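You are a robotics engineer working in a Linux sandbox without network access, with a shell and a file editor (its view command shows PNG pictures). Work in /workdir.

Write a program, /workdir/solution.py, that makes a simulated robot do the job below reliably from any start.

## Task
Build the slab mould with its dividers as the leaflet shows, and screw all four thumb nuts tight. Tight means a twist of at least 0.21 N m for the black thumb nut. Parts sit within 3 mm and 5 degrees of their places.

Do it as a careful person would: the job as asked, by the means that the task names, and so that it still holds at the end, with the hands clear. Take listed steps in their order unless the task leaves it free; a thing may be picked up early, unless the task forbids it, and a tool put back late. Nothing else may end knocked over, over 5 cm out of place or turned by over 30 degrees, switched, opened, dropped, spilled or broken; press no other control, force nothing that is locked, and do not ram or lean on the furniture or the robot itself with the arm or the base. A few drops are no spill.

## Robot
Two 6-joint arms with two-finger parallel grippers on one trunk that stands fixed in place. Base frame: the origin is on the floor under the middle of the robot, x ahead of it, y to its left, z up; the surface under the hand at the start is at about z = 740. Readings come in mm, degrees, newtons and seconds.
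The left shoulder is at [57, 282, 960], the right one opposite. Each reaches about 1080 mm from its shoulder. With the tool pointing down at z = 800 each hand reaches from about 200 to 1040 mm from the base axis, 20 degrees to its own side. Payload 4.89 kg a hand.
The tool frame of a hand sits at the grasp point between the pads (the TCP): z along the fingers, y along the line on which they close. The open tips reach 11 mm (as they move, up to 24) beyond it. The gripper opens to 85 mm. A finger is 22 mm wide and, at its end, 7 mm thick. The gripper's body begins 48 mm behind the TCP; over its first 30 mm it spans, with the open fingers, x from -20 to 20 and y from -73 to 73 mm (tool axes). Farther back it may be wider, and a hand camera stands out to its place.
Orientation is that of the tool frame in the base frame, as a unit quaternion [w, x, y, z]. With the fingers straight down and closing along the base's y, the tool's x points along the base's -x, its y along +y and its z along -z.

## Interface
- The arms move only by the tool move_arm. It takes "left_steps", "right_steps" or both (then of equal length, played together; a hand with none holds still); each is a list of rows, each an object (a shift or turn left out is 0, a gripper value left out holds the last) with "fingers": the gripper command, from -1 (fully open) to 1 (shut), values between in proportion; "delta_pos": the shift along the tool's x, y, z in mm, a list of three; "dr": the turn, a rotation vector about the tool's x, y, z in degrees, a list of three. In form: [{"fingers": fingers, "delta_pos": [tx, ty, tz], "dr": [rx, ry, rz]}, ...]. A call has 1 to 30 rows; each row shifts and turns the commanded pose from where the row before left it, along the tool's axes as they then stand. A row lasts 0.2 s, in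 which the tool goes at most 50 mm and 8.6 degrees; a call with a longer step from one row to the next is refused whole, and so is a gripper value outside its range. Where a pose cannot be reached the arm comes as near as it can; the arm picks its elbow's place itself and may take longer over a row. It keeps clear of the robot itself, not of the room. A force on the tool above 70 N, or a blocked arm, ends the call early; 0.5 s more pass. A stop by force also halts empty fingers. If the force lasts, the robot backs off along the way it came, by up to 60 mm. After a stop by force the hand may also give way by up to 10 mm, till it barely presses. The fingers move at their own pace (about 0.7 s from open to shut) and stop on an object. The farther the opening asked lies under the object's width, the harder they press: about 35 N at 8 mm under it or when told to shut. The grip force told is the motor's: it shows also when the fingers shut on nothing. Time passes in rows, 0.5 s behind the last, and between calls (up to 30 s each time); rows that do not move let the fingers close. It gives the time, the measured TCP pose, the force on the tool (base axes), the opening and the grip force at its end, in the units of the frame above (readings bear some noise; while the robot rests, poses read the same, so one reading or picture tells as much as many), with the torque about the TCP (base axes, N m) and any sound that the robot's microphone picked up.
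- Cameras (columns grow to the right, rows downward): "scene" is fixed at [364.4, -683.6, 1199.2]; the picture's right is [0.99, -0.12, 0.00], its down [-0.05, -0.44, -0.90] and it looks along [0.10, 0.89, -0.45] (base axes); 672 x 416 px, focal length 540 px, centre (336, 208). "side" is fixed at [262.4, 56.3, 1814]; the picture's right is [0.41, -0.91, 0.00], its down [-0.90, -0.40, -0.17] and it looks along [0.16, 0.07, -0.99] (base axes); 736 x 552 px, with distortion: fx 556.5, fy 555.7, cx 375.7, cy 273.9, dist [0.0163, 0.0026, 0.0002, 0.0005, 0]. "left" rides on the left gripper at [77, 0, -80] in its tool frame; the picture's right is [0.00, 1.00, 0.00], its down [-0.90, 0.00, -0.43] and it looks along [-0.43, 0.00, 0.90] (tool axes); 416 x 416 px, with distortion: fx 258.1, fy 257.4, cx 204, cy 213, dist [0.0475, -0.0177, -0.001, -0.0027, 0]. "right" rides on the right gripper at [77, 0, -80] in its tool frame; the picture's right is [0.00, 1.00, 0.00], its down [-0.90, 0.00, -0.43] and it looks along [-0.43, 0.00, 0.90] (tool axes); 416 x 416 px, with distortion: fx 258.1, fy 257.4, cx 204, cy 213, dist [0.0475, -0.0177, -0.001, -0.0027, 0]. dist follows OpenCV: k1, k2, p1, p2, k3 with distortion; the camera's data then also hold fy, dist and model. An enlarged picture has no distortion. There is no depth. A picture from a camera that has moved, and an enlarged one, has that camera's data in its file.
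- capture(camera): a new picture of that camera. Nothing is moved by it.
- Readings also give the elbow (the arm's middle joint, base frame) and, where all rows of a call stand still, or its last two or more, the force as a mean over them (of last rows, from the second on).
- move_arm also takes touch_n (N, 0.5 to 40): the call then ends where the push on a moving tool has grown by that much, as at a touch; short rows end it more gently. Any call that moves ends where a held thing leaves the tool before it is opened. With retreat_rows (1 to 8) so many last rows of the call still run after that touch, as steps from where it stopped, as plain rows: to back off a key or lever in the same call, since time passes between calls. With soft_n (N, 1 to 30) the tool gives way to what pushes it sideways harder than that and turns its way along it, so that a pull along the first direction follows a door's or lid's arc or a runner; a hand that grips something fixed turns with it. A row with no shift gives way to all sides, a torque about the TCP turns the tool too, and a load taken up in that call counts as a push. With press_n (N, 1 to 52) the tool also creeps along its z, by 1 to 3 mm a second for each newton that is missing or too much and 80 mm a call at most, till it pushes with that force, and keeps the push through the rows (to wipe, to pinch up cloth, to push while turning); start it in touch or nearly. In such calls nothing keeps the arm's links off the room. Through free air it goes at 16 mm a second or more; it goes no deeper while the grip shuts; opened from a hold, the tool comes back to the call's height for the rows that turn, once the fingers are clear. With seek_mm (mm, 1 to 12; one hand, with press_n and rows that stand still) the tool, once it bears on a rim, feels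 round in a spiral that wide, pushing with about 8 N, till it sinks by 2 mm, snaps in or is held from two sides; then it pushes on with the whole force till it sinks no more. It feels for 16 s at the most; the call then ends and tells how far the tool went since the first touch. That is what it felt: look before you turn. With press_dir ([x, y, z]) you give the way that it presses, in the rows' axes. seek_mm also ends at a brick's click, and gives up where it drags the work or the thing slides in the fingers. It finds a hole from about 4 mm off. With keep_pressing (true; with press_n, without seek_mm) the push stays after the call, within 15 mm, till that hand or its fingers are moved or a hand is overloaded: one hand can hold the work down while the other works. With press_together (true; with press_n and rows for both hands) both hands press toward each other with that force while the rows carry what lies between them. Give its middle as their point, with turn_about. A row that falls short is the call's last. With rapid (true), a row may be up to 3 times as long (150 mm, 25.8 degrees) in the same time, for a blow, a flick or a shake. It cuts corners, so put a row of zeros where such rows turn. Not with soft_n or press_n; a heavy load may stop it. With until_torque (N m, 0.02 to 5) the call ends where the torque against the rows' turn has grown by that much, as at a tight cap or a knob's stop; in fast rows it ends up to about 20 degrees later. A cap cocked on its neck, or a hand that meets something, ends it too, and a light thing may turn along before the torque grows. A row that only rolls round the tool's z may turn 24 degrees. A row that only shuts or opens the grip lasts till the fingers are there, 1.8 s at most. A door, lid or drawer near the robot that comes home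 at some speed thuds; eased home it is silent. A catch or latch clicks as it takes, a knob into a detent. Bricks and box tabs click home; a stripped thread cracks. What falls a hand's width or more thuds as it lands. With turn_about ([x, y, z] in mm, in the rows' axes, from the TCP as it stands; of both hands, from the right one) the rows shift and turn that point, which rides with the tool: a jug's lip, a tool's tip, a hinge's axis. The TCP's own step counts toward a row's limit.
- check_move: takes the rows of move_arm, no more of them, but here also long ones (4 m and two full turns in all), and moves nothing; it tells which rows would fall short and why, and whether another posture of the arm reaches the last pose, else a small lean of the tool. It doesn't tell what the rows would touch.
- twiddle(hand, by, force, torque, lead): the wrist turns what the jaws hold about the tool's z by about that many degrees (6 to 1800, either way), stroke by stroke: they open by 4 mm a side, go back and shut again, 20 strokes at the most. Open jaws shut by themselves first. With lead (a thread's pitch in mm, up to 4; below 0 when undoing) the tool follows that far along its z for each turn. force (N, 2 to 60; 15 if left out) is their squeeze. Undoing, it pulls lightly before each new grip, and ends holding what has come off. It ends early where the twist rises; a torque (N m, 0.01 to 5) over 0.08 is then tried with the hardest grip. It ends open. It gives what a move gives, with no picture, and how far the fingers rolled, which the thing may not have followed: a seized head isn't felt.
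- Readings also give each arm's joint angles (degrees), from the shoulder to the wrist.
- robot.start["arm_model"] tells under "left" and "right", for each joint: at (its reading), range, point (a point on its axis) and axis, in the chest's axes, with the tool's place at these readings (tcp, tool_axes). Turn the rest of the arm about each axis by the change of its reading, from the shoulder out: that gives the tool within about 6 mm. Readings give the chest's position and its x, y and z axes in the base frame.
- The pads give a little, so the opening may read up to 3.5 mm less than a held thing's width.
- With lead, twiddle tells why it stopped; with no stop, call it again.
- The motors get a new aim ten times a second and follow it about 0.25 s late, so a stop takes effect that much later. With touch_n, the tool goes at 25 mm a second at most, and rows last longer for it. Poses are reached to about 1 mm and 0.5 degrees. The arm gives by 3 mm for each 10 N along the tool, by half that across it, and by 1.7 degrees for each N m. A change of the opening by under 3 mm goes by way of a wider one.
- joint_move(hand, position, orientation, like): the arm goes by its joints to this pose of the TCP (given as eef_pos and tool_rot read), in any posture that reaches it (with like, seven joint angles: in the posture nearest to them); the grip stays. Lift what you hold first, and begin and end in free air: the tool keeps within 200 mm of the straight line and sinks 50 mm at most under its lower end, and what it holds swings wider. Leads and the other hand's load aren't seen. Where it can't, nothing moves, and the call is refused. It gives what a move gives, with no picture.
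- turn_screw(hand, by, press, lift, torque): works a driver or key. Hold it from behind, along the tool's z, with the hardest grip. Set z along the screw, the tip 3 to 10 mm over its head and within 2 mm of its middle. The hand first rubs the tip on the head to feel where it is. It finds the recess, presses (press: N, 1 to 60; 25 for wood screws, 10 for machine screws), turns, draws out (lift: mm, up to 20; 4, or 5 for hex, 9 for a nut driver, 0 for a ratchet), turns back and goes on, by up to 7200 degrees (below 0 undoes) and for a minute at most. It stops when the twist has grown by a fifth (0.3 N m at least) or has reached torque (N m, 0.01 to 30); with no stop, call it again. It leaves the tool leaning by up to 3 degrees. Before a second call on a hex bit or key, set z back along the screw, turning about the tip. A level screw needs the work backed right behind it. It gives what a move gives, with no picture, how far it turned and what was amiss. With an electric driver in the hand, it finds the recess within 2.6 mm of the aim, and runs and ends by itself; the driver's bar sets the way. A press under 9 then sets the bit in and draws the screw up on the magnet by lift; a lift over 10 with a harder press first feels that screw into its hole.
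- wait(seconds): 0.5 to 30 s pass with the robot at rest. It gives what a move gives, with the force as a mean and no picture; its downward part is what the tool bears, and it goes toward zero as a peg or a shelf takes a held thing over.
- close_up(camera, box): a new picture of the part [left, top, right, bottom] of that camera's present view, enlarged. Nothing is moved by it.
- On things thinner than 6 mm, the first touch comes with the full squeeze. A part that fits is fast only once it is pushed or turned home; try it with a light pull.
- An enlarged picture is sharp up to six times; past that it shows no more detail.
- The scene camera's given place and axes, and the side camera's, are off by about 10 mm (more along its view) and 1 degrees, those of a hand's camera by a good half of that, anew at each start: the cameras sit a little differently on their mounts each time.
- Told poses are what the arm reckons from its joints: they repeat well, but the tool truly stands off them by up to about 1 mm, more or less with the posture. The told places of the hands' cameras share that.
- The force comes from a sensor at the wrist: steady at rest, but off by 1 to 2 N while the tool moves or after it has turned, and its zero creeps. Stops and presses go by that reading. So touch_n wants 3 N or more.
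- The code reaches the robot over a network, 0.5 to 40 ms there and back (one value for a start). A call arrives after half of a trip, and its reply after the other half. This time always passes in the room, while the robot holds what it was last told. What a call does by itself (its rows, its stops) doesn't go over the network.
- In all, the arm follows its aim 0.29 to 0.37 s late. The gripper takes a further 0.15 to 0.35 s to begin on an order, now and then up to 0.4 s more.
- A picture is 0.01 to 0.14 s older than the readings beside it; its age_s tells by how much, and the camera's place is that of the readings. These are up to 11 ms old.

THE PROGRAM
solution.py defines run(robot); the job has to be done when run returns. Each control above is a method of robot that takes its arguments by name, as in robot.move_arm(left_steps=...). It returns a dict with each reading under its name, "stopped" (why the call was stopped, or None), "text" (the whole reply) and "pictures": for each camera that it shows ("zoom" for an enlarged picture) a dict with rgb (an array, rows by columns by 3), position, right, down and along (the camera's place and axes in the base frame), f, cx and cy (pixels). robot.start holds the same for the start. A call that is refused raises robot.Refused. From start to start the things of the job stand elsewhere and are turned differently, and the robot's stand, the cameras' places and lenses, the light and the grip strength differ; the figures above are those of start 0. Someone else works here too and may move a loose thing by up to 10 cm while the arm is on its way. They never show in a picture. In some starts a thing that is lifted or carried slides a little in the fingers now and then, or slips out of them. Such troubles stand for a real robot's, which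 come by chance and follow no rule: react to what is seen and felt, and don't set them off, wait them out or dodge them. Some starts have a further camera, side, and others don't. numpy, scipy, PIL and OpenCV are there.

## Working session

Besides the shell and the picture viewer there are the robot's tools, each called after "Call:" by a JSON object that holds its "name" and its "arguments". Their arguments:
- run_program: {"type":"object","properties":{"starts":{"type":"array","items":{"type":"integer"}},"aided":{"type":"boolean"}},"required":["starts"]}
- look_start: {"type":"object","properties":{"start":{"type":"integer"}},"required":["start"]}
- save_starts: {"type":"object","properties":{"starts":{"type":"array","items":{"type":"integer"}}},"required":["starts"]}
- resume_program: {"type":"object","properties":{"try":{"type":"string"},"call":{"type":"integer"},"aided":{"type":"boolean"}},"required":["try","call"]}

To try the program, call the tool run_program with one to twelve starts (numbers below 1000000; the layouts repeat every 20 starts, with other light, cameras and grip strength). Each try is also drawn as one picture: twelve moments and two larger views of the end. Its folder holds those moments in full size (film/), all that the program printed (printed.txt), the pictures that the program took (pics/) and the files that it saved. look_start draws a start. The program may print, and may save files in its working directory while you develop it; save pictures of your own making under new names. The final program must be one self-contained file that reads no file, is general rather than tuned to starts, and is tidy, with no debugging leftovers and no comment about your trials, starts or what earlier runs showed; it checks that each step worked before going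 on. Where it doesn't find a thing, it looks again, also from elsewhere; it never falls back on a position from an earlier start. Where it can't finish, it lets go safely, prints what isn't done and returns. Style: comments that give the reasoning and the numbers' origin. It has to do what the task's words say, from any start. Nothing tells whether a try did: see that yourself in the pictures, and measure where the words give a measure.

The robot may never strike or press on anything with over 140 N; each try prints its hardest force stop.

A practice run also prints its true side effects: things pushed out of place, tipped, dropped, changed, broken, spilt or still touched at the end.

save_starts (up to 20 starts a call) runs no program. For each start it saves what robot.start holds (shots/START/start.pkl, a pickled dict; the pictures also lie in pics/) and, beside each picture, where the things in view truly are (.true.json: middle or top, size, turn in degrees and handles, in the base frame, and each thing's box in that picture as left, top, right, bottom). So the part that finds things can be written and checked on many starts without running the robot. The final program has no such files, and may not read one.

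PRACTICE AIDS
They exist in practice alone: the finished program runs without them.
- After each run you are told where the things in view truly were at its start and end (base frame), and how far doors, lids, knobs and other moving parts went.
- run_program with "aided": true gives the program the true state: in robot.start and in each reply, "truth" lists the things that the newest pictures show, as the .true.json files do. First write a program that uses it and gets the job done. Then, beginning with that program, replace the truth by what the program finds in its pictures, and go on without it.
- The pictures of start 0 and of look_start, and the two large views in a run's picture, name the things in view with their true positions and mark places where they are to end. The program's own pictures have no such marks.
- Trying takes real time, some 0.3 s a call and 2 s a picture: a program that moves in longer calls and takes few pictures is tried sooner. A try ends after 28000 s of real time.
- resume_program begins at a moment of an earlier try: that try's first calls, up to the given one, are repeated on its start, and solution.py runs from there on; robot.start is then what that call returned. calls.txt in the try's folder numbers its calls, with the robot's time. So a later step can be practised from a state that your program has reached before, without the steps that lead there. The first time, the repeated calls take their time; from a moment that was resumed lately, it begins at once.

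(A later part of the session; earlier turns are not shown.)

```bash
cd /workdir; cat src/c_vision.py src/d_fit.py
```

```text
# ---------------------------------------------------------------------------- pictures

TABLE_COLOUR = np.array([80.0, 98.0, 114.0])    # the table's blue at an average exposure
# A hand camera's told place and its axes (right, down, along), in the frame that class Hand uses.
CAMERA_ON_HAND = np.array([[0, 0.9028, 0.4301, -77], [1, 0, 0, 0], [0, 0.4301, -0.9028, 80], [0, 0, 0, 1]])


class View:
    """An undistorted picture, with the pose of the hand that took it and the error of its camera's mount."""

    def __init__(self, picture, tcp, mount, gains):
        self.rgb = (picture["rgb"] * gains).astype(np.float32)
        # A picture tells the hand's turn with more digits than the readings do. The hand's place
        # is taken from the readings, since it is steered by those.
        axes = np.stack([picture["right"], picture["down"], picture["along"]], axis=1)
        self.hand = pose(*tcp)
        self.hand[:3, :3] = Rotation.from_matrix(axes @ CAMERA_ON_HAND[:3, :3].T).as_matrix()
        self.camera = self.hand @ CAMERA_ON_HAND @ mount
        self.focal = picture["f"]
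        # The told centre counts from the picture's corner, arrays from the first pixel's middle.
        self.centre = np.array([picture["cx"], picture["cy"]]) - 0.5

    def slopes(self, points):
        """The points' directions from the camera, as right and down over along."""
        local = apply(inv(self.camera), points)
        return local[..., :2] / np.maximum(local[..., 2:], 1e-3)

    def colours(self, points):
        """The colours seen at a two-dimensional array of points; NaN outside the picture."""
        pixels = (self.slopes(points) * self.focal + self.centre).astype(np.float32)
        return cv2.remap(self.rgb, pixels[..., 0], pixels[..., 1], cv2.INTER_LINEAR,
                         borderMode=cv2.BORDER_CONSTANT, borderValue=(np.nan,) * 3)


def white_balance(rgb, otherwise):
    """Factors that undo a picture's exposure and colour cast, going by the table's blue."""
    pixels = rgb.reshape(-1, 3).astype(float)
    red, green, blue = pixels.T
    table = (blue > 1.15 * red) & (blue > 1.05 * green) & (green > 1.05 * red) & (green > 35)
    return TABLE_COLOUR / np.median(pixels[table], axis=0) if table.mean() > 0.1 else otherwise


def ramp(value, low, high):
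    return np.clip((value - low) / (high - low), 0, 1)


def likeness(rgb, what):
    """How much each colour is that of a kind's top face, of the liner or of the table.

    Hue picks the material. Brightness then sets a top face apart from the sides under it,
    which get about two thirds of its light.
    """
    red, green, blue = np.moveaxis(np.nan_to_num(rgb) + 1.0, -1, 0)
    wood = ramp(red / blue, 1.2, 1.4)
    what = what.upright if isinstance(what, Kind) else what
    if what == "table":
        return ramp(blue / red, 1.15, 1.3) * ramp(blue / green, 1.0, 1.08) * ramp(green / red, 1.0, 1.1)
    if what in ("liner", "shaded liner"):
        lit = ramp(green, 50, 80) if what == "liner" else ramp(green, 18, 30)
        return ramp(red / green, 1.02, 1.1) * ramp(blue / green, 1.08, 1.18) * lit
    if what is LONG_WALL:
        return wood * ramp(green / red, 0.73, 0.79) * red / 210
    if what is SHORT_WALL:
        return wood * ramp(green / red, 0.82, 0.77) * red / 210
    if what is BATTEN:
        return ramp(red / blue, 1.1, 1.3) * ramp(green / red, 0.86, 0.8) * ramp(red, 215, 180) * ramp(red, 60, 110)
    if what is SHORT_DIVIDER:
        return ramp(green / red, 1.2, 1.4) * ramp(green / blue, 0.92, 0.98) * green / 200
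    low, high = np.minimum(np.minimum(red, green), blue), np.maximum(np.maximum(red, green), blue)
    if what is LONG_DIVIDER or what == "white":
        return ramp(low / high, 0.75, 0.85) * low / 220
    return np.maximum(ramp(low / high, 0.76, 0.86) * ramp(high, 150, 120), ramp(high, 40, 28)) * (high > 1)


class Plan:
    """A map of one level plane, stitched from views; each spot from the view most overhead."""

    def __init__(self, views, z, low, high, cell):
        self.z, self.low, self.cell = z, np.array(low, float), cell
        x, y = np.meshgrid(np.arange(low[0], high[0], cell), np.arange(low[1], high[1], cell))
        self.points = np.stack([x, y, np.full_like(x, z)], axis=-1)
        self.rgb = np.full(self.points.shape, np.nan, np.float32)
        nearest = np.full(x.shape, np.inf)
        for view in views:
            rgb = view.colours(self.points)
            right, down = np.moveaxis(view.slopes(self.points), -1, 0)
            # The open fingers fill the picture's lower corners, the palm its lower edge.
            clear = ((down < 0.08) | (np.abs(right) < 0.26)) & (down < 0.68)
            offset = np.linalg.norm(self.points[..., :2] - view.camera[:2, 3], axis=-1)
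            better = clear & np.isfinite(rgb[..., 0]) & (offset < nearest)
            self.rgb[better], nearest[better] = rgb[better], offset[better]

    def likeness(self, what):
        return likeness(self.rgb, what).astype(np.float32)

    def _disc(self, width):
        return cv2.getStructuringElement(cv2.MORPH_ELLIPSE, (int(width / self.cell) | 1,) * 2)

    def _patches(self, what, solid):
        """A mask of the patches of a colour that are at least `solid` wide."""
        return cv2.morphologyEx((self.likeness(what) > 0.6).astype(np.uint8), cv2.MORPH_OPEN, self._disc(solid))

    def _hull(self, patches, margin):
        mask = np.zeros_like(patches)
        if patches.any():
            cv2.fillConvexPoly(mask, cv2.convexHull(cv2.findNonZero(patches)), 1)
        return cv2.dilate(mask, self._disc(2 * margin)) > 0

    def table(self, margin):
        """A mask of the table's blue top with all that stands on it, and a margin round it."""
        return self._hull(self._patches("table", 10), margin)

    def leaflet(self):
        """A mask of the leaflet: the largest group of broad white patches over the table."""
        patches = self._patches("white", 20) * self.table(0)
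        if patches.any():
            count, labels = cv2.connectedComponents(cv2.dilate(patches, self._disc(70)))
            patches *= labels == np.bincount(labels[patches > 0], minlength=count).argmax()
        return self._hull(patches, 8)

    def liner(self):
        """The liner's pose, from the rectangle round its purple; None if none has its size."""
        # Dividers cut the liner into shaded fields, up to 30 mm apart as seen.
        for colour, bridge in (("liner", 4), ("liner", 30), ("shaded liner", 30)):
            size = int(bridge / self.cell) | 1
            joined = cv2.morphologyEx(self._patches(colour, 6), cv2.MORPH_CLOSE, np.ones((size, size), np.uint8))
            for contour in cv2.findContours(joined, cv2.RETR_EXTERNAL, cv2.CHAIN_APPROX_SIMPLE)[0]:
                middle, sides, turn = cv2.minAreaRect(contour)
                if abs(max(sides) * self.cell - 214) < 18 and abs(min(sides) * self.cell - 156) < 15:
                    turn += 0 if sides[0] > sides[1] else 90
                    return pose(*(self.low + np.array(middle) * self.cell), self.z, turn % 180)
        return None

    def find(self, kind, allowed):
        """(score, pose) of the things of a kind that stand within a mask, the best first."""
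        strength = self.likeness(kind) * allowed
        score, turn = self._discs(strength) if kind is NUT else self._bars(strength, kind)
        found = []
        while score.max() > 0.25 and len(found) < 6:
            best = np.unravel_index(score.argmax(), score.shape)
            place = pose(*self.points[best], turn[best])
            found.append((float(score[best]), place))
            local = np.abs(apply(inv(place), self.points))
            score[(local[..., 0] < kind.length * 0.8) & (local[..., 1] < kind.width / 2 + 18)] = 0
        return found

    def _discs(self, strength):
        """Per spot: a nut-sized disc's likeness less that of the ring round it."""
        half = int(26 / self.cell)
        radius = np.hypot(*np.mgrid[-half:half + 1, -half:half + 1]) * self.cell
        disc, ring = radius < 13, (radius > 19) & (radius < 26)
        kernel = (disc / disc.sum() - 1.5 * ring / ring.sum()).astype(np.float32)
        return cv2.filter2D(strength, -1, kernel), np.zeros_like(strength)

    def _bars(self, strength, kind):
        """Per spot: the score and turn of the bar that fits best.

        A bar has its colour in all four quarters of its length, a broad one in three strips of
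        each, and less of it beyond both sides and both ends.
        """
        score, turns = np.zeros_like(strength), np.zeros_like(strength)
        rows, columns = np.nonzero(strength > 0.3)
        if len(rows) < 20:
            return score, turns
        middle, radius = cv2.minEnclosingCircle(np.c_[columns, rows].astype(np.float32))
        size = int(2 * radius + 40 / self.cell)
        length, width, band = kind.length / self.cell, kind.width / self.cell, 4 / self.cell
        strips = (-0.33, 0, 0.33) if kind.width > 40 else (0,)

        def mean(image, long, wide, *offsets):
            blurred = cv2.blur(image, (int(long) | 1, int(wide) | 1))
            return [np.roll(blurred, (round(dy), round(dx)), (0, 1)) for dx, dy in offsets]

        for turn in np.arange(0, 180, 1.0 if kind.width < 10 else 2.0):
            warp = cv2.getRotationMatrix2D(middle, turn, 1.0)
            warp[:, 2] += size / 2 - np.array(middle)
            image = cv2.warpAffine(strength, warp, (size, size))
            quarters = mean(image, 0.23 * length, 0.7 * width / len(strips),
                            *[(x * length, y * width) for x in (-0.36, -0.12, 0.12, 0.36) for y in strips])
            inside = np.minimum.reduce(quarters)
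            sides = mean(image, 0.9 * length, band, (0, width / 2 + band), (0, -width / 2 - band))
            ends = mean(image, band, 0.7 * width, (length / 2 + 1.5 * band, 0), (-length / 2 - 1.5 * band, 0))
            around = sides + ends
            fit = (inside - sum(around) / 4) * (np.maximum.reduce(around) < 0.9 * inside)
            fit = cv2.warpAffine(fit, warp, strength.shape[::-1], flags=cv2.INTER_LINEAR | cv2.WARP_INVERSE_MAP)
            turns[fit > score] = turn
            score = np.maximum(score, fit)
        return score, turns


# ---------------------------------------------------------------------------- fitting outlines

# Which of a pose's six numbers (shift x, y, z; turn about x, y, z) a fit may change.
SHIFT, LEVEL, LEVEL_AND_HEIGHT, IN_FINGERS = (0, 1), (0, 1, 5), (0, 1, 2, 5), (0, 1, 2, 4, 5)


class Edges:
    """What one view shows across an outline, `reach` to either side of each of its points.

    strength tells, per point and offset, how sharply the colour leaves that of the top face.
    That colour is known by `what` the thing is; with `local`, it is taken from just inside each point.
    """

    def __init__(self, view, frame, outline, what, reach, local):
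        points = apply(frame, outline[:, :3])
        camera = view.camera[:3, 3]
        self.pixel = float(np.median(np.linalg.norm(points - camera, axis=1))) / view.focal
        step = max(self.pixel / 2, reach / 80)
        blur = max(1.2 * self.pixel, step)
        count = int((reach + 3 * blur) / step) + 1
        self.offsets = np.arange(-count, count + 1) * step
        normals = outline[:, 3:] @ frame[:3, :2].T
        lines = points[:, None] + self.offsets[:, None] * normals[:, None]
        sideways = np.cross(normals, frame[:3, 2])[:, None]
        rgb = np.mean([view.colours(lines + s * sideways) for s in (-0.3, 0, 0.3)], axis=0)
        seen = np.isfinite(rgb[:, np.abs(self.offsets) < 4 * blur]).all(axis=(1, 2))
        self.outline, rgb = outline[seen], rgb[seen]
        self.rays = (points[seen] - camera) @ frame[:3, :3]
        self.strength = np.zeros(rgb.shape[:2], np.float32)
        if seen.any():
            like = likeness(rgb, what)
            if local:
                own = rgb[:, self.offsets < -reach].mean(axis=1, keepdims=True)
            else:
                own = np.median(np.nan_to_num(rgb[like >= 0.9 * np.percentile(like, 95)]), axis=0)
            # The difference saturates, so that the top's own edge beats stronger ones beyond it.
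            away = 130 * np.tanh(np.linalg.norm(rgb - own, axis=-1) / 130)
            # A chamfer is lit otherwise than the top, so its foot is told by the hue alone.
            chamfered = self.outline[:, 2] < 0
            away[chamfered] = -130 * ramp(like[chamfered], 0, 0.45)
            away = cv2.GaussianBlur(away, (6 * int(blur / step) + 3, 1), blur / step)
            self.strength = np.nan_to_num(np.gradient(away, axis=1)) * (2.5 * blur / step)     # a step's height
            self.strength[:, np.abs(self.offsets) > reach] = 0

    def levers(self):
        """How far each edge point seems to move along its normal, per mm and degree of the part."""
        normals = self.outline[:, 3:]
        parallax = -np.sum(normals * self.rays[:, :2], axis=1) / self.rays[:, 2]
        shift = np.c_[normals, parallax]
        return np.c_[shift, np.radians(np.cross(self.outline[:, :3], shift))]

    def peaks(self):
        """Each point's strongest edge: its offset, and whether it stands out from the grain."""
        rows = np.arange(len(self.strength))
        best = 1 + self.strength[:, 1:-1].argmax(axis=1)
        before, peak, after = (self.strength[rows, best + k] for k in (-1, 0, 1))
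        between = 0.5 * (after - before) / np.maximum(2 * peak - before - after, 1e-6)
        return self.offsets[best] + between * (self.offsets[1] - self.offsets[0]), peak > 12


def vote(edges, search, turns):
    """The level shift and turn, within `search` mm, that lays the outline on the most edges."""
    cell = search / 12
    span = max(np.abs(e.outline[:, :2]).max() for e in edges)
    grid = np.arange(-12, 13) * cell
    steps = np.array(list(itertools.product(grid, grid, np.degrees(grid[::2] / span) if turns else [0.0])))
    votes = np.zeros(len(steps))
    for e in edges:
        step = e.offsets[1] - e.offsets[0]
        strength = cv2.dilate(np.maximum(e.strength, 0), np.ones((1, int(cell / step) | 1), np.uint8))
        strength += cv2.blur(strength, (int(2 * cell / step) | 1, 1))
        index = np.rint((steps @ e.levers()[:, LEVEL].T - e.offsets[0]) / step).astype(int)
        votes += strength[np.arange(len(strength)), np.clip(index, 0, len(e.offsets) - 1)].sum(axis=1)
    x, y, turn = steps[votes.argmax()]
    return pose(x, y, yaw=turn)


class Fit:
    """The pose at which an outline lies on the edges that the views show.

    With `search`, the guess may be off by that many mm. matches holds, per view, the outline's
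    rows that found their edge and that edge's offsets. along and across are the shares that
    did so, of the points in view that fix the part's x and its y.
    """

    def __init__(self, views, frame, outline, what, free, search=0.0, reach=1.5):
        self.pose, self.matches, self.along, self.across = frame, [], 0.0, 0.0

        def measure(distance, local=False):
            found = [(view, Edges(view, self.pose, outline, what, distance, local)) for view in views]
            return [(view, e) for view, e in found if len(e.outline)]

        if search:
            edges = [e for _, e in measure(1.3 * search)]
            if not edges:
                return
            self.pose = self.pose @ vote(edges, search, 5 in free)
        for distance, local in ((reach, False), (reach, False), (max(0.9, reach / 2), True), (max(0.7, reach / 3), True)):
            found = measure(distance, local)
            if not found:
                return
            levers = np.vstack([e.levers()[:, free] for _, e in found])
            # Bevels make a top face look a little narrower all round; that is fitted as well.
            levers = np.c_[levers, np.ones(len(levers))]
            offsets, clear = map(np.concatenate, zip(*[e.peaks() for _, e in found]))
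            pixel = np.concatenate([np.full(len(e.outline), e.pixel) for _, e in found])
            slack = 0.15 + 0.3 * pixel      # rounded edges, and the picture's resolution
            step = np.zeros(len(free) + 1)
            firmness = np.diag([0.5] * len(free) + [1e6 if 2 in free else 30.0])
            for spread in (6, 4, 2, 1, 1, 1):
                weight = clear / slack ** 2 / (1 + ((offsets - levers @ step) / (spread * slack)) ** 2) ** 2
                normal = levers.T @ (levers * weight[:, None]) + firmness
                step = np.linalg.solve(normal, levers.T @ (weight * offsets))
            full = np.zeros(6)
            full[list(free)] = step[:-1]
            self.growth = step[-1]  #DEV
            before, self.pose = self.pose, self.pose @ nudge(full)
        good = clear & (np.abs(offsets - levers @ step) < 2.5 * slack)
        rows = np.vstack([e.outline for _, e in found])
        lengthwise = np.abs(rows[:, 3]) > 0.7
        self.along = good[lengthwise].sum() / max(lengthwise.sum(), 6)
        self.across = good[~lengthwise].sum() / max(np.sum(~lengthwise), 6)
        spots = apply(before, rows[:, :3] + offsets[:, None] * np.c_[rows[:, 3:], np.zeros(len(rows))])
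        owner = np.concatenate([np.full(len(e.outline), k) for k, (_, e) in enumerate(found)])
        self.matches = [(view, rows[good & (owner == k)], spots[good & (owner == k)])
                        for k, (view, _) in enumerate(found)]

    def sure(self, share=0.5):
        return min(self.along, self.across) >= share

    def __str__(self):  #DEV
        return f"{show(self.pose)} along {self.along:.2f} across {self.across:.2f} g {getattr(self, 'growth', 0):.2f}"  #DEV


def find_stud(view, frame, search):
    """The middle of a stud's tip, within `search` mm of a pose; None if there is none.

    The tip is a mirror, of any grey. It is told by being a flat of one colour, 6 mm across,
    with other colours all round it: those of its chamfer.
    """
    cell, half = 0.1, int(10 * search) + 50
    y, x = np.mgrid[-half:half + 1, -half:half + 1] * cell
    rgb = np.nan_to_num(view.colours(apply(frame, np.stack([x, y, 0 * x], axis=-1))))
    rgb = cv2.GaussianBlur(rgb, (0, 0), 1.0)
    disc = (np.hypot(*np.mgrid[-28:29, -28:29]) * cell < 2.75).astype(np.float32)
    mean = cv2.filter2D(rgb, -1, disc / disc.sum())
    spread = np.sqrt(np.maximum(cv2.filter2D(rgb ** 2, -1, disc / disc.sum()) - mean ** 2, 0).sum(axis=-1))
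    rim = [np.roll(rgb, (round(radius * math.sin(turn)), round(radius * math.cos(turn))), (0, 1))
           for turn in np.linspace(0, 2 * math.pi, 24, endpoint=False) for radius in (33, 45)]
    contrast = np.mean([np.tanh(np.linalg.norm(colour - mean, axis=-1) / 25) for colour in rim], axis=0)
    grey = mean.min(axis=-1) > 0.75 * mean.max(axis=-1)
    score = cv2.GaussianBlur(contrast - spread / 30, (0, 0), 1.0) * grey * (np.hypot(x, y) < search)
    best = np.unravel_index(score.argmax(), score.shape)
    note(f"   stud score {score[best]:.2f} contrast {contrast[best]:.2f} spread {spread[best]:.1f}")  #DEV
    return apply(frame, [x[best], y[best], 0]) if score[best] > 0.55 else None


def near(outline, point, radius):
    return outline[np.linalg.norm(outline[:, :2] - point[:2], axis=1) < radius]


def solve_mount(sightings, mount, liner):
    """The camera mount's error and the liner's pose that best explain all sightings of it.

    A sighting is (the hand's pose, outline rows, their directions in the camera's frame).
    """
    def misses(values):
        result = []
        for hand, rows, rays in sightings:
            camera = inv(liner @ pose(*values[6:])) @ hand @ CAMERA_ON_HAND @ nudge(values[:6])
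            rays = rays @ camera[:3, :3].T
            hits = camera[:3, 3] - rays * (camera[2, 3] / rays[:, 2:])
            result.append(np.sum((hits[:, :2] - rows[:, :2]) * rows[:, 3:], axis=1))
        # The mount is off by some 6 mm and 0.6 degrees. While views are few, this keeps the arm's
        # own small errors, which all the points of a view share, from being put down to it.
        return np.concatenate(result + [0.2 * values[:6] / [6, 6, 6, 0.6, 0.6, 0.6]] * 100)

    first = np.r_[mount[:3, 3], Rotation.from_matrix(mount[:3, :3]).as_rotvec(degrees=True), np.zeros(4)]
    solution = least_squares(misses, first, loss="soft_l1", f_scale=0.4)
    return nudge(solution.x[:6]), liner @ pose(*solution.x[6:]), float(np.median(np.abs(solution.fun)))
```

```bash
cd /workdir; cat src/e_hand.py
```

```text
# ---------------------------------------------------------------------------- the hands
# A hand's frame is its tool frame turned so that z points up from the fingers: it equals the
# base's axes when the fingers point down and the camera is on the robot's side.

TOOL_AXES = np.diag([-1.0, 1.0, -1.0])
PICTURE_SIZE = 416
FULL_GAP = 85.0
TIP_REACH = 24.0            # of the fingertips beyond the TCP, at small openings
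WRIST_HEIGHT = 242.0        # of the wrist over the TCP, from the arm's model
WRIST_OFFSET = 127.0        # of the wrist from the arm's plane, from the arm's model
SENSOR_HEIGHT = 138.0       # over the TCP: the lever at which the force's creep shows in the torque
FORCE_CREEP = 2.0           # N, at the most, within the minute after a tare


def tip_reach(gap):
    """The fingers swing on links: their tips reach 24 mm beyond the TCP when shut, 11 mm when open."""
    return TIP_REACH - 13 * (gap / FULL_GAP) ** 2


def gripper_outline(gap):
    """Points on the gripper's flanks, in the hand's frame, as measured in a picture from the side."""
    heights = np.arange(0, 96, 1.5)     # over the fingertips
    flank = np.interp(heights, [0, 7, 37, 44, 60, 95], np.r_[gap / 2 + np.array([7, 13, 13, 32, 37]), 67])
    return np.array([(x * (11 if z < 37 else 18), side * y, z - TIP_REACH)
                     for y, z in zip(flank, heights) for side in (-1, 1) for x in (-1, -0.5, 0, 0.5, 1)])


class Hand:
    def __init__(self, robot, side):
        self.robot, self.side = robot, side
        self.outward = 1 if side == "left" else -1
        self.axis = np.array(robot.start["chest position"]) + robot.start["arm_model"][side]["point"][0]
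        self.mount, self.gains = np.eye(4), np.ones(3)
        self.held = None
        self.liner_height = None    # as this hand sees it, once its camera is calibrated
        self._read(robot.start)
        self.aim = self.pose        # the commanded pose, which the rows of a call start from

    def _read(self, reply):
        w, x, y, z = reply[self.side + "_tool_rot"]
        self.pose = np.eye(4)
        self.pose[:3, :3] = Rotation.from_quat([x, y, z, w]).as_matrix() @ TOOL_AXES
        self.pose[:3, 3] = reply[self.side + "_eef_pos"]
        self.gap = reply[self.side + "_finger_gap"]
        self.force = np.array(reply[self.side + "_force"])
        self.torque = np.array(reply[self.side + "_wrist_torque"])
        self.reply = reply

    @property
    def lens(self):
        """The camera's place in the hand's frame."""
        return (CAMERA_ON_HAND @ self.mount)[:3, 3]

    def stretch(self, goal):
        """The level distance from the arm's axis to its wrist; its links allow up to 900 mm."""
        return float(np.linalg.norm(apply(goal, [0, 0, WRIST_HEIGHT])[:2] - self.axis[:2]))

    def heading(self, goal):
        """The yaw that puts the last joint in the middle of its range of 170 degrees either way."""
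        dx, dy = goal[:2, 3] - self.axis[:2]
        return math.degrees(math.atan2(dy, dx) + self.outward * math.asin(min(1.0, WRIST_OFFSET / math.hypot(dx, dy))))

    def can_roll_to(self, goal, spare=15):
        return abs(wrap(yaw_of(goal) - self.heading(goal))) < 170 - spare

    def can_go(self, *goals):
        """Whether the arm gets through these poses without meeting the robot itself."""
        path = []
        for goal in goals:
            path += self.line(path[-1] if path else self.aim, goal, speed=250, turn=45, eased=False)
        return "every row is in reach" in self.robot.check_move(**{self.side + "_steps": self._rows(path)})["text"]

    def has_lost(self, held):
        """Fingers that are told to shut close up when the part leaves them."""
        return self.gap < held.kind.width / 2 or "left the tool" in (self.reply["stopped"] or "")

    def _rows(self, path):
        rows = []
        for here, there in zip([self.aim] + path, path):
            step = inv(here) @ there
            turn = Rotation.from_matrix(step[:3, :3]).as_rotvec(degrees=True)
            rows.append({"delta_pos": (TOOL_AXES @ step[:3, 3]).tolist(), "dr": (TOOL_AXES @ turn).tolist()})
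        return rows

    def follow(self, path, still=2, gap=None, **options):
        """Moves through poses, a row each, and rests for `still` rows. False if it was stopped."""
        rows = self._rows(path) + [{"delta_pos": [0, 0, 0]} for _ in range(still)]
        if gap is not None:
            rows[0]["fingers"] = 1 - 2 * gap / FULL_GAP
        for first in range(0, len(rows), 30):
            self._read(self.robot.move_arm(**{self.side + "_steps": rows[first:first + 30]}, **options))
            if self.reply["stopped"]:
                note("stopped:", self.reply["stopped"])  #DEV
                self.aim = self.pose
            if self.held is not None and self.has_lost(self.held):
                lost, self.held = self.held, None
                self.open_to(lost.kind.opening)     # else the robot stops the next move for the same loss
                raise Slipped(f"the {lost.kind.name} has slipped out of the fingers")
            if self.reply["stopped"]:
                return False
        self.aim = path[-1] if path else self.aim
        return True

    def line(self, start, goal, speed=45.0, turn=8.0, eased=True):
        """Poses from start to goal, `speed` mm or `turn` degrees a row, within the last joint's range."""
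        def numbers(frame):
            yaw, pitch, roll = angles(frame)
            return np.r_[frame[:3, 3], self.heading(frame) + wrap(yaw - self.heading(frame)), pitch, roll]

        first, last = numbers(start), numbers(goal)
        rows = max(np.linalg.norm(last[:3] - first[:3]) / speed, np.abs(last[3:] - first[3:]).sum() / turn)
        steps = np.ones(max(1, math.ceil(rows)))
        if eased and rows > 0.4:
            steps = np.r_[0.3, 0.6, steps[1:], 0.6, 0.3]
        return [pose(*(first + share * (last - first))) for share in np.cumsum(steps) / steps.sum()]

    def go(self, *goals, speed=45.0, gap=None):
        """Moves through free air, by straight lines; raises Trouble if it does not get there."""
        path = []
        for goal in goals:
            path += self.line(path[-1] if path else self.aim, goal, speed)
        if not self.follow(path, gap=gap):
            raise Trouble(f"the {self.side} arm was stopped on its way: {self.reply['stopped']}")
        # Poses are reached to 1 mm and half a degree; more shows that the aim was lost track of.
        for retry in (True, False):
            miss = inv(goals[-1]) @ self.pose
            if np.linalg.norm(miss[:3, 3]) < 1.8 and np.abs(angles(miss)).max() < 0.8:
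                return
            note("missed by", show(miss))  #DEV
            self.aim = self.pose
            if retry and np.linalg.norm(miss[:3, 3]) < 12:
                self.follow(self.line(self.aim, goals[-1], speed))
            elif np.linalg.norm(miss[:3, 3]) > 4:
                raise Trouble(f"the {self.side} arm cannot reach {np.round(goals[-1][:3, 3])}")

    def travel(self, goal, over, gap=None):
        """Goes to a pose by a way that keeps the TCP at least as high as `over` while it moves level."""
        goals = [goal]
        if apart(self.aim, goal) > 8 or abs(yaw_of(self.aim) - yaw_of(goal)) > 8:
            goals = [at_height(self.aim, over)] if self.aim[2, 3] < over - 1 else []
            goals += [at_height(goal, over), goal] if goal[2, 3] < over - 1 else [goal]
        self.go(*goals, gap=gap)

    def align(self, goal, points, tolerance):
        """Goes to a pose so that points that ride with the hand are within tolerance, level.

        The arm aims in steps of 1 mm and half a degree, on a grid that lies differently after
        each larger move. So the hand backs off and comes in again until the rest is small.
        """
        for attempt in range(9):
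            miss = np.abs(apply(inv(goal) @ self.pose, points) - points)[:, :2].max()
            if miss < tolerance + 0.04 * attempt:
                note("  align", attempt, f"{miss:.2f}")  #DEV
                return
            # Part of each miss is taken as an error in the reckoned aim, the rest as the grid's.
            error = inv(self.aim) @ self.pose
            self.aim = self.aim @ pose(*(0.4 * np.r_[error[:3, 3], angles(error)]))
            self.follow([goal @ pose(1.5, 1.5, 4, yaw=2.0), goal])

    def feel(self, goal, speed, touch):
        """Goes toward a pose, `speed` mm a row, till the push has grown by `touch` newtons. True if it did."""
        return not self.follow(self.line(self.aim, goal, speed, eased=False), still=0, touch_n=touch)

    def feel_down(self, to_z, speed, touch=4.0):
        return self.feel(at_height(self.aim, to_z), speed, touch)

    def tare(self):
        """Takes the force and torque in free air as zero.

        After a turn of the wrist the sensor reads up to 6 N off, until a call that feels for a
        touch; so such a call comes first.
        """
        self.follow([raised(self.aim, 0.2)], still=0, touch_n=20)
        self.follow([], still=3)
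        self.zero = self.force, self.torque

    def load(self, depth):
        """The force and the torque about the TCP since tare(), in the hand's axes, of a touch `depth` under the TCP.

        The force's zero creeps, while the torque about the sensor stays true. That torque gives
        the force along y. Along x, a push under one end adds to it, so there it only tells what
        share of the reading to believe.
        """
        axes, sensor = self.pose[:3, :3], np.array([0, 0, SENSOR_HEIGHT / 1000])
        force, torque = (self.force - self.zero[0]) @ axes, (self.torque - self.zero[1]) @ axes
        about_sensor = torque - np.cross(sensor, force)
        by_torque = np.array([-about_sensor[1], about_sensor[0]]) * 1000 / (SENSOR_HEIGHT + depth)
        force[0] -= np.clip(force[0] - np.median([0, force[0], by_torque[0]]), -FORCE_CREEP, FORCE_CREEP)
        force[1] = by_torque[1]
        return force, about_sensor + np.cross(sensor, force)

    def open_to(self, gap):
        self._read(self.robot.move_arm(**{self.side + "_steps": [{"fingers": 1 - 2 * gap / FULL_GAP}]}))

    def twiddle(self, by, torque):
        """Screws a nut down, stroke by stroke. Gives the degrees turned and whether that twist was reached."""
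        self._read(self.robot.twiddle(hand=self.side, by=by, force=15, torque=torque, lead=THREAD_PITCH))
        self.aim = self.pose
        return self.reply["fingers rolled"], "rose to the torque" in (self.reply["stopped"] or "")

    def _picture(self, box):
        return self.robot.close_up(camera=self.side, box=box)["pictures"]["zoom"]

    def look(self):
        """The whole picture. It is asked for as an enlargement, since these have no distortion."""
        picture = self._picture([0, 0, PICTURE_SIZE, PICTURE_SIZE])
        self.gains = white_balance(picture["rgb"], self.gains)
        return View(picture, self.pose[:3, 3], self.mount, self.gains)

    def zoom(self, points, margin):
        """An enlarged picture of the points, with a margin in mm round them."""
        lens = self.robot.start["pictures"][self.side]
        local = apply(inv(self.pose @ CAMERA_ON_HAND @ self.mount), np.atleast_2d(points))
        depth = np.maximum(local[:, 2:], 20.0)
        slopes = local[:, :2] / depth
        slopes *= 1 + lens["dist"][0] * np.sum(slopes ** 2, axis=1, keepdims=True)
        pixels, rim = slopes * lens["f"] + [lens["cx"], lens["cy"]], margin * lens["f"] / depth
        low = np.clip((pixels - rim).min(axis=0), 0, PICTURE_SIZE)
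        high = np.clip((pixels + rim).max(axis=0), 0, PICTURE_SIZE)
        # Enlargements are sharp up to six times.
        size = math.ceil(min(max(np.max(high - low), PICTURE_SIZE / 6), PICTURE_SIZE))
        left, top = (int(c) for c in np.clip((low + high - size) / 2, 0, PICTURE_SIZE - size))
        return View(self._picture([left, top, left + size, top + size]), self.pose[:3, 3], self.mount, self.gains)

    def over(self, point, height, yaw=0.0, pitch=0.0, ahead=0.0, aside=0.0):
        """The hand's pose with its camera `height` over a point, which lies `ahead` and `aside` of it."""
        goal = pose(*point, yaw) @ pose(-ahead, -aside, height, pitch=pitch)
        return goal @ pose(*-self.lens)
```

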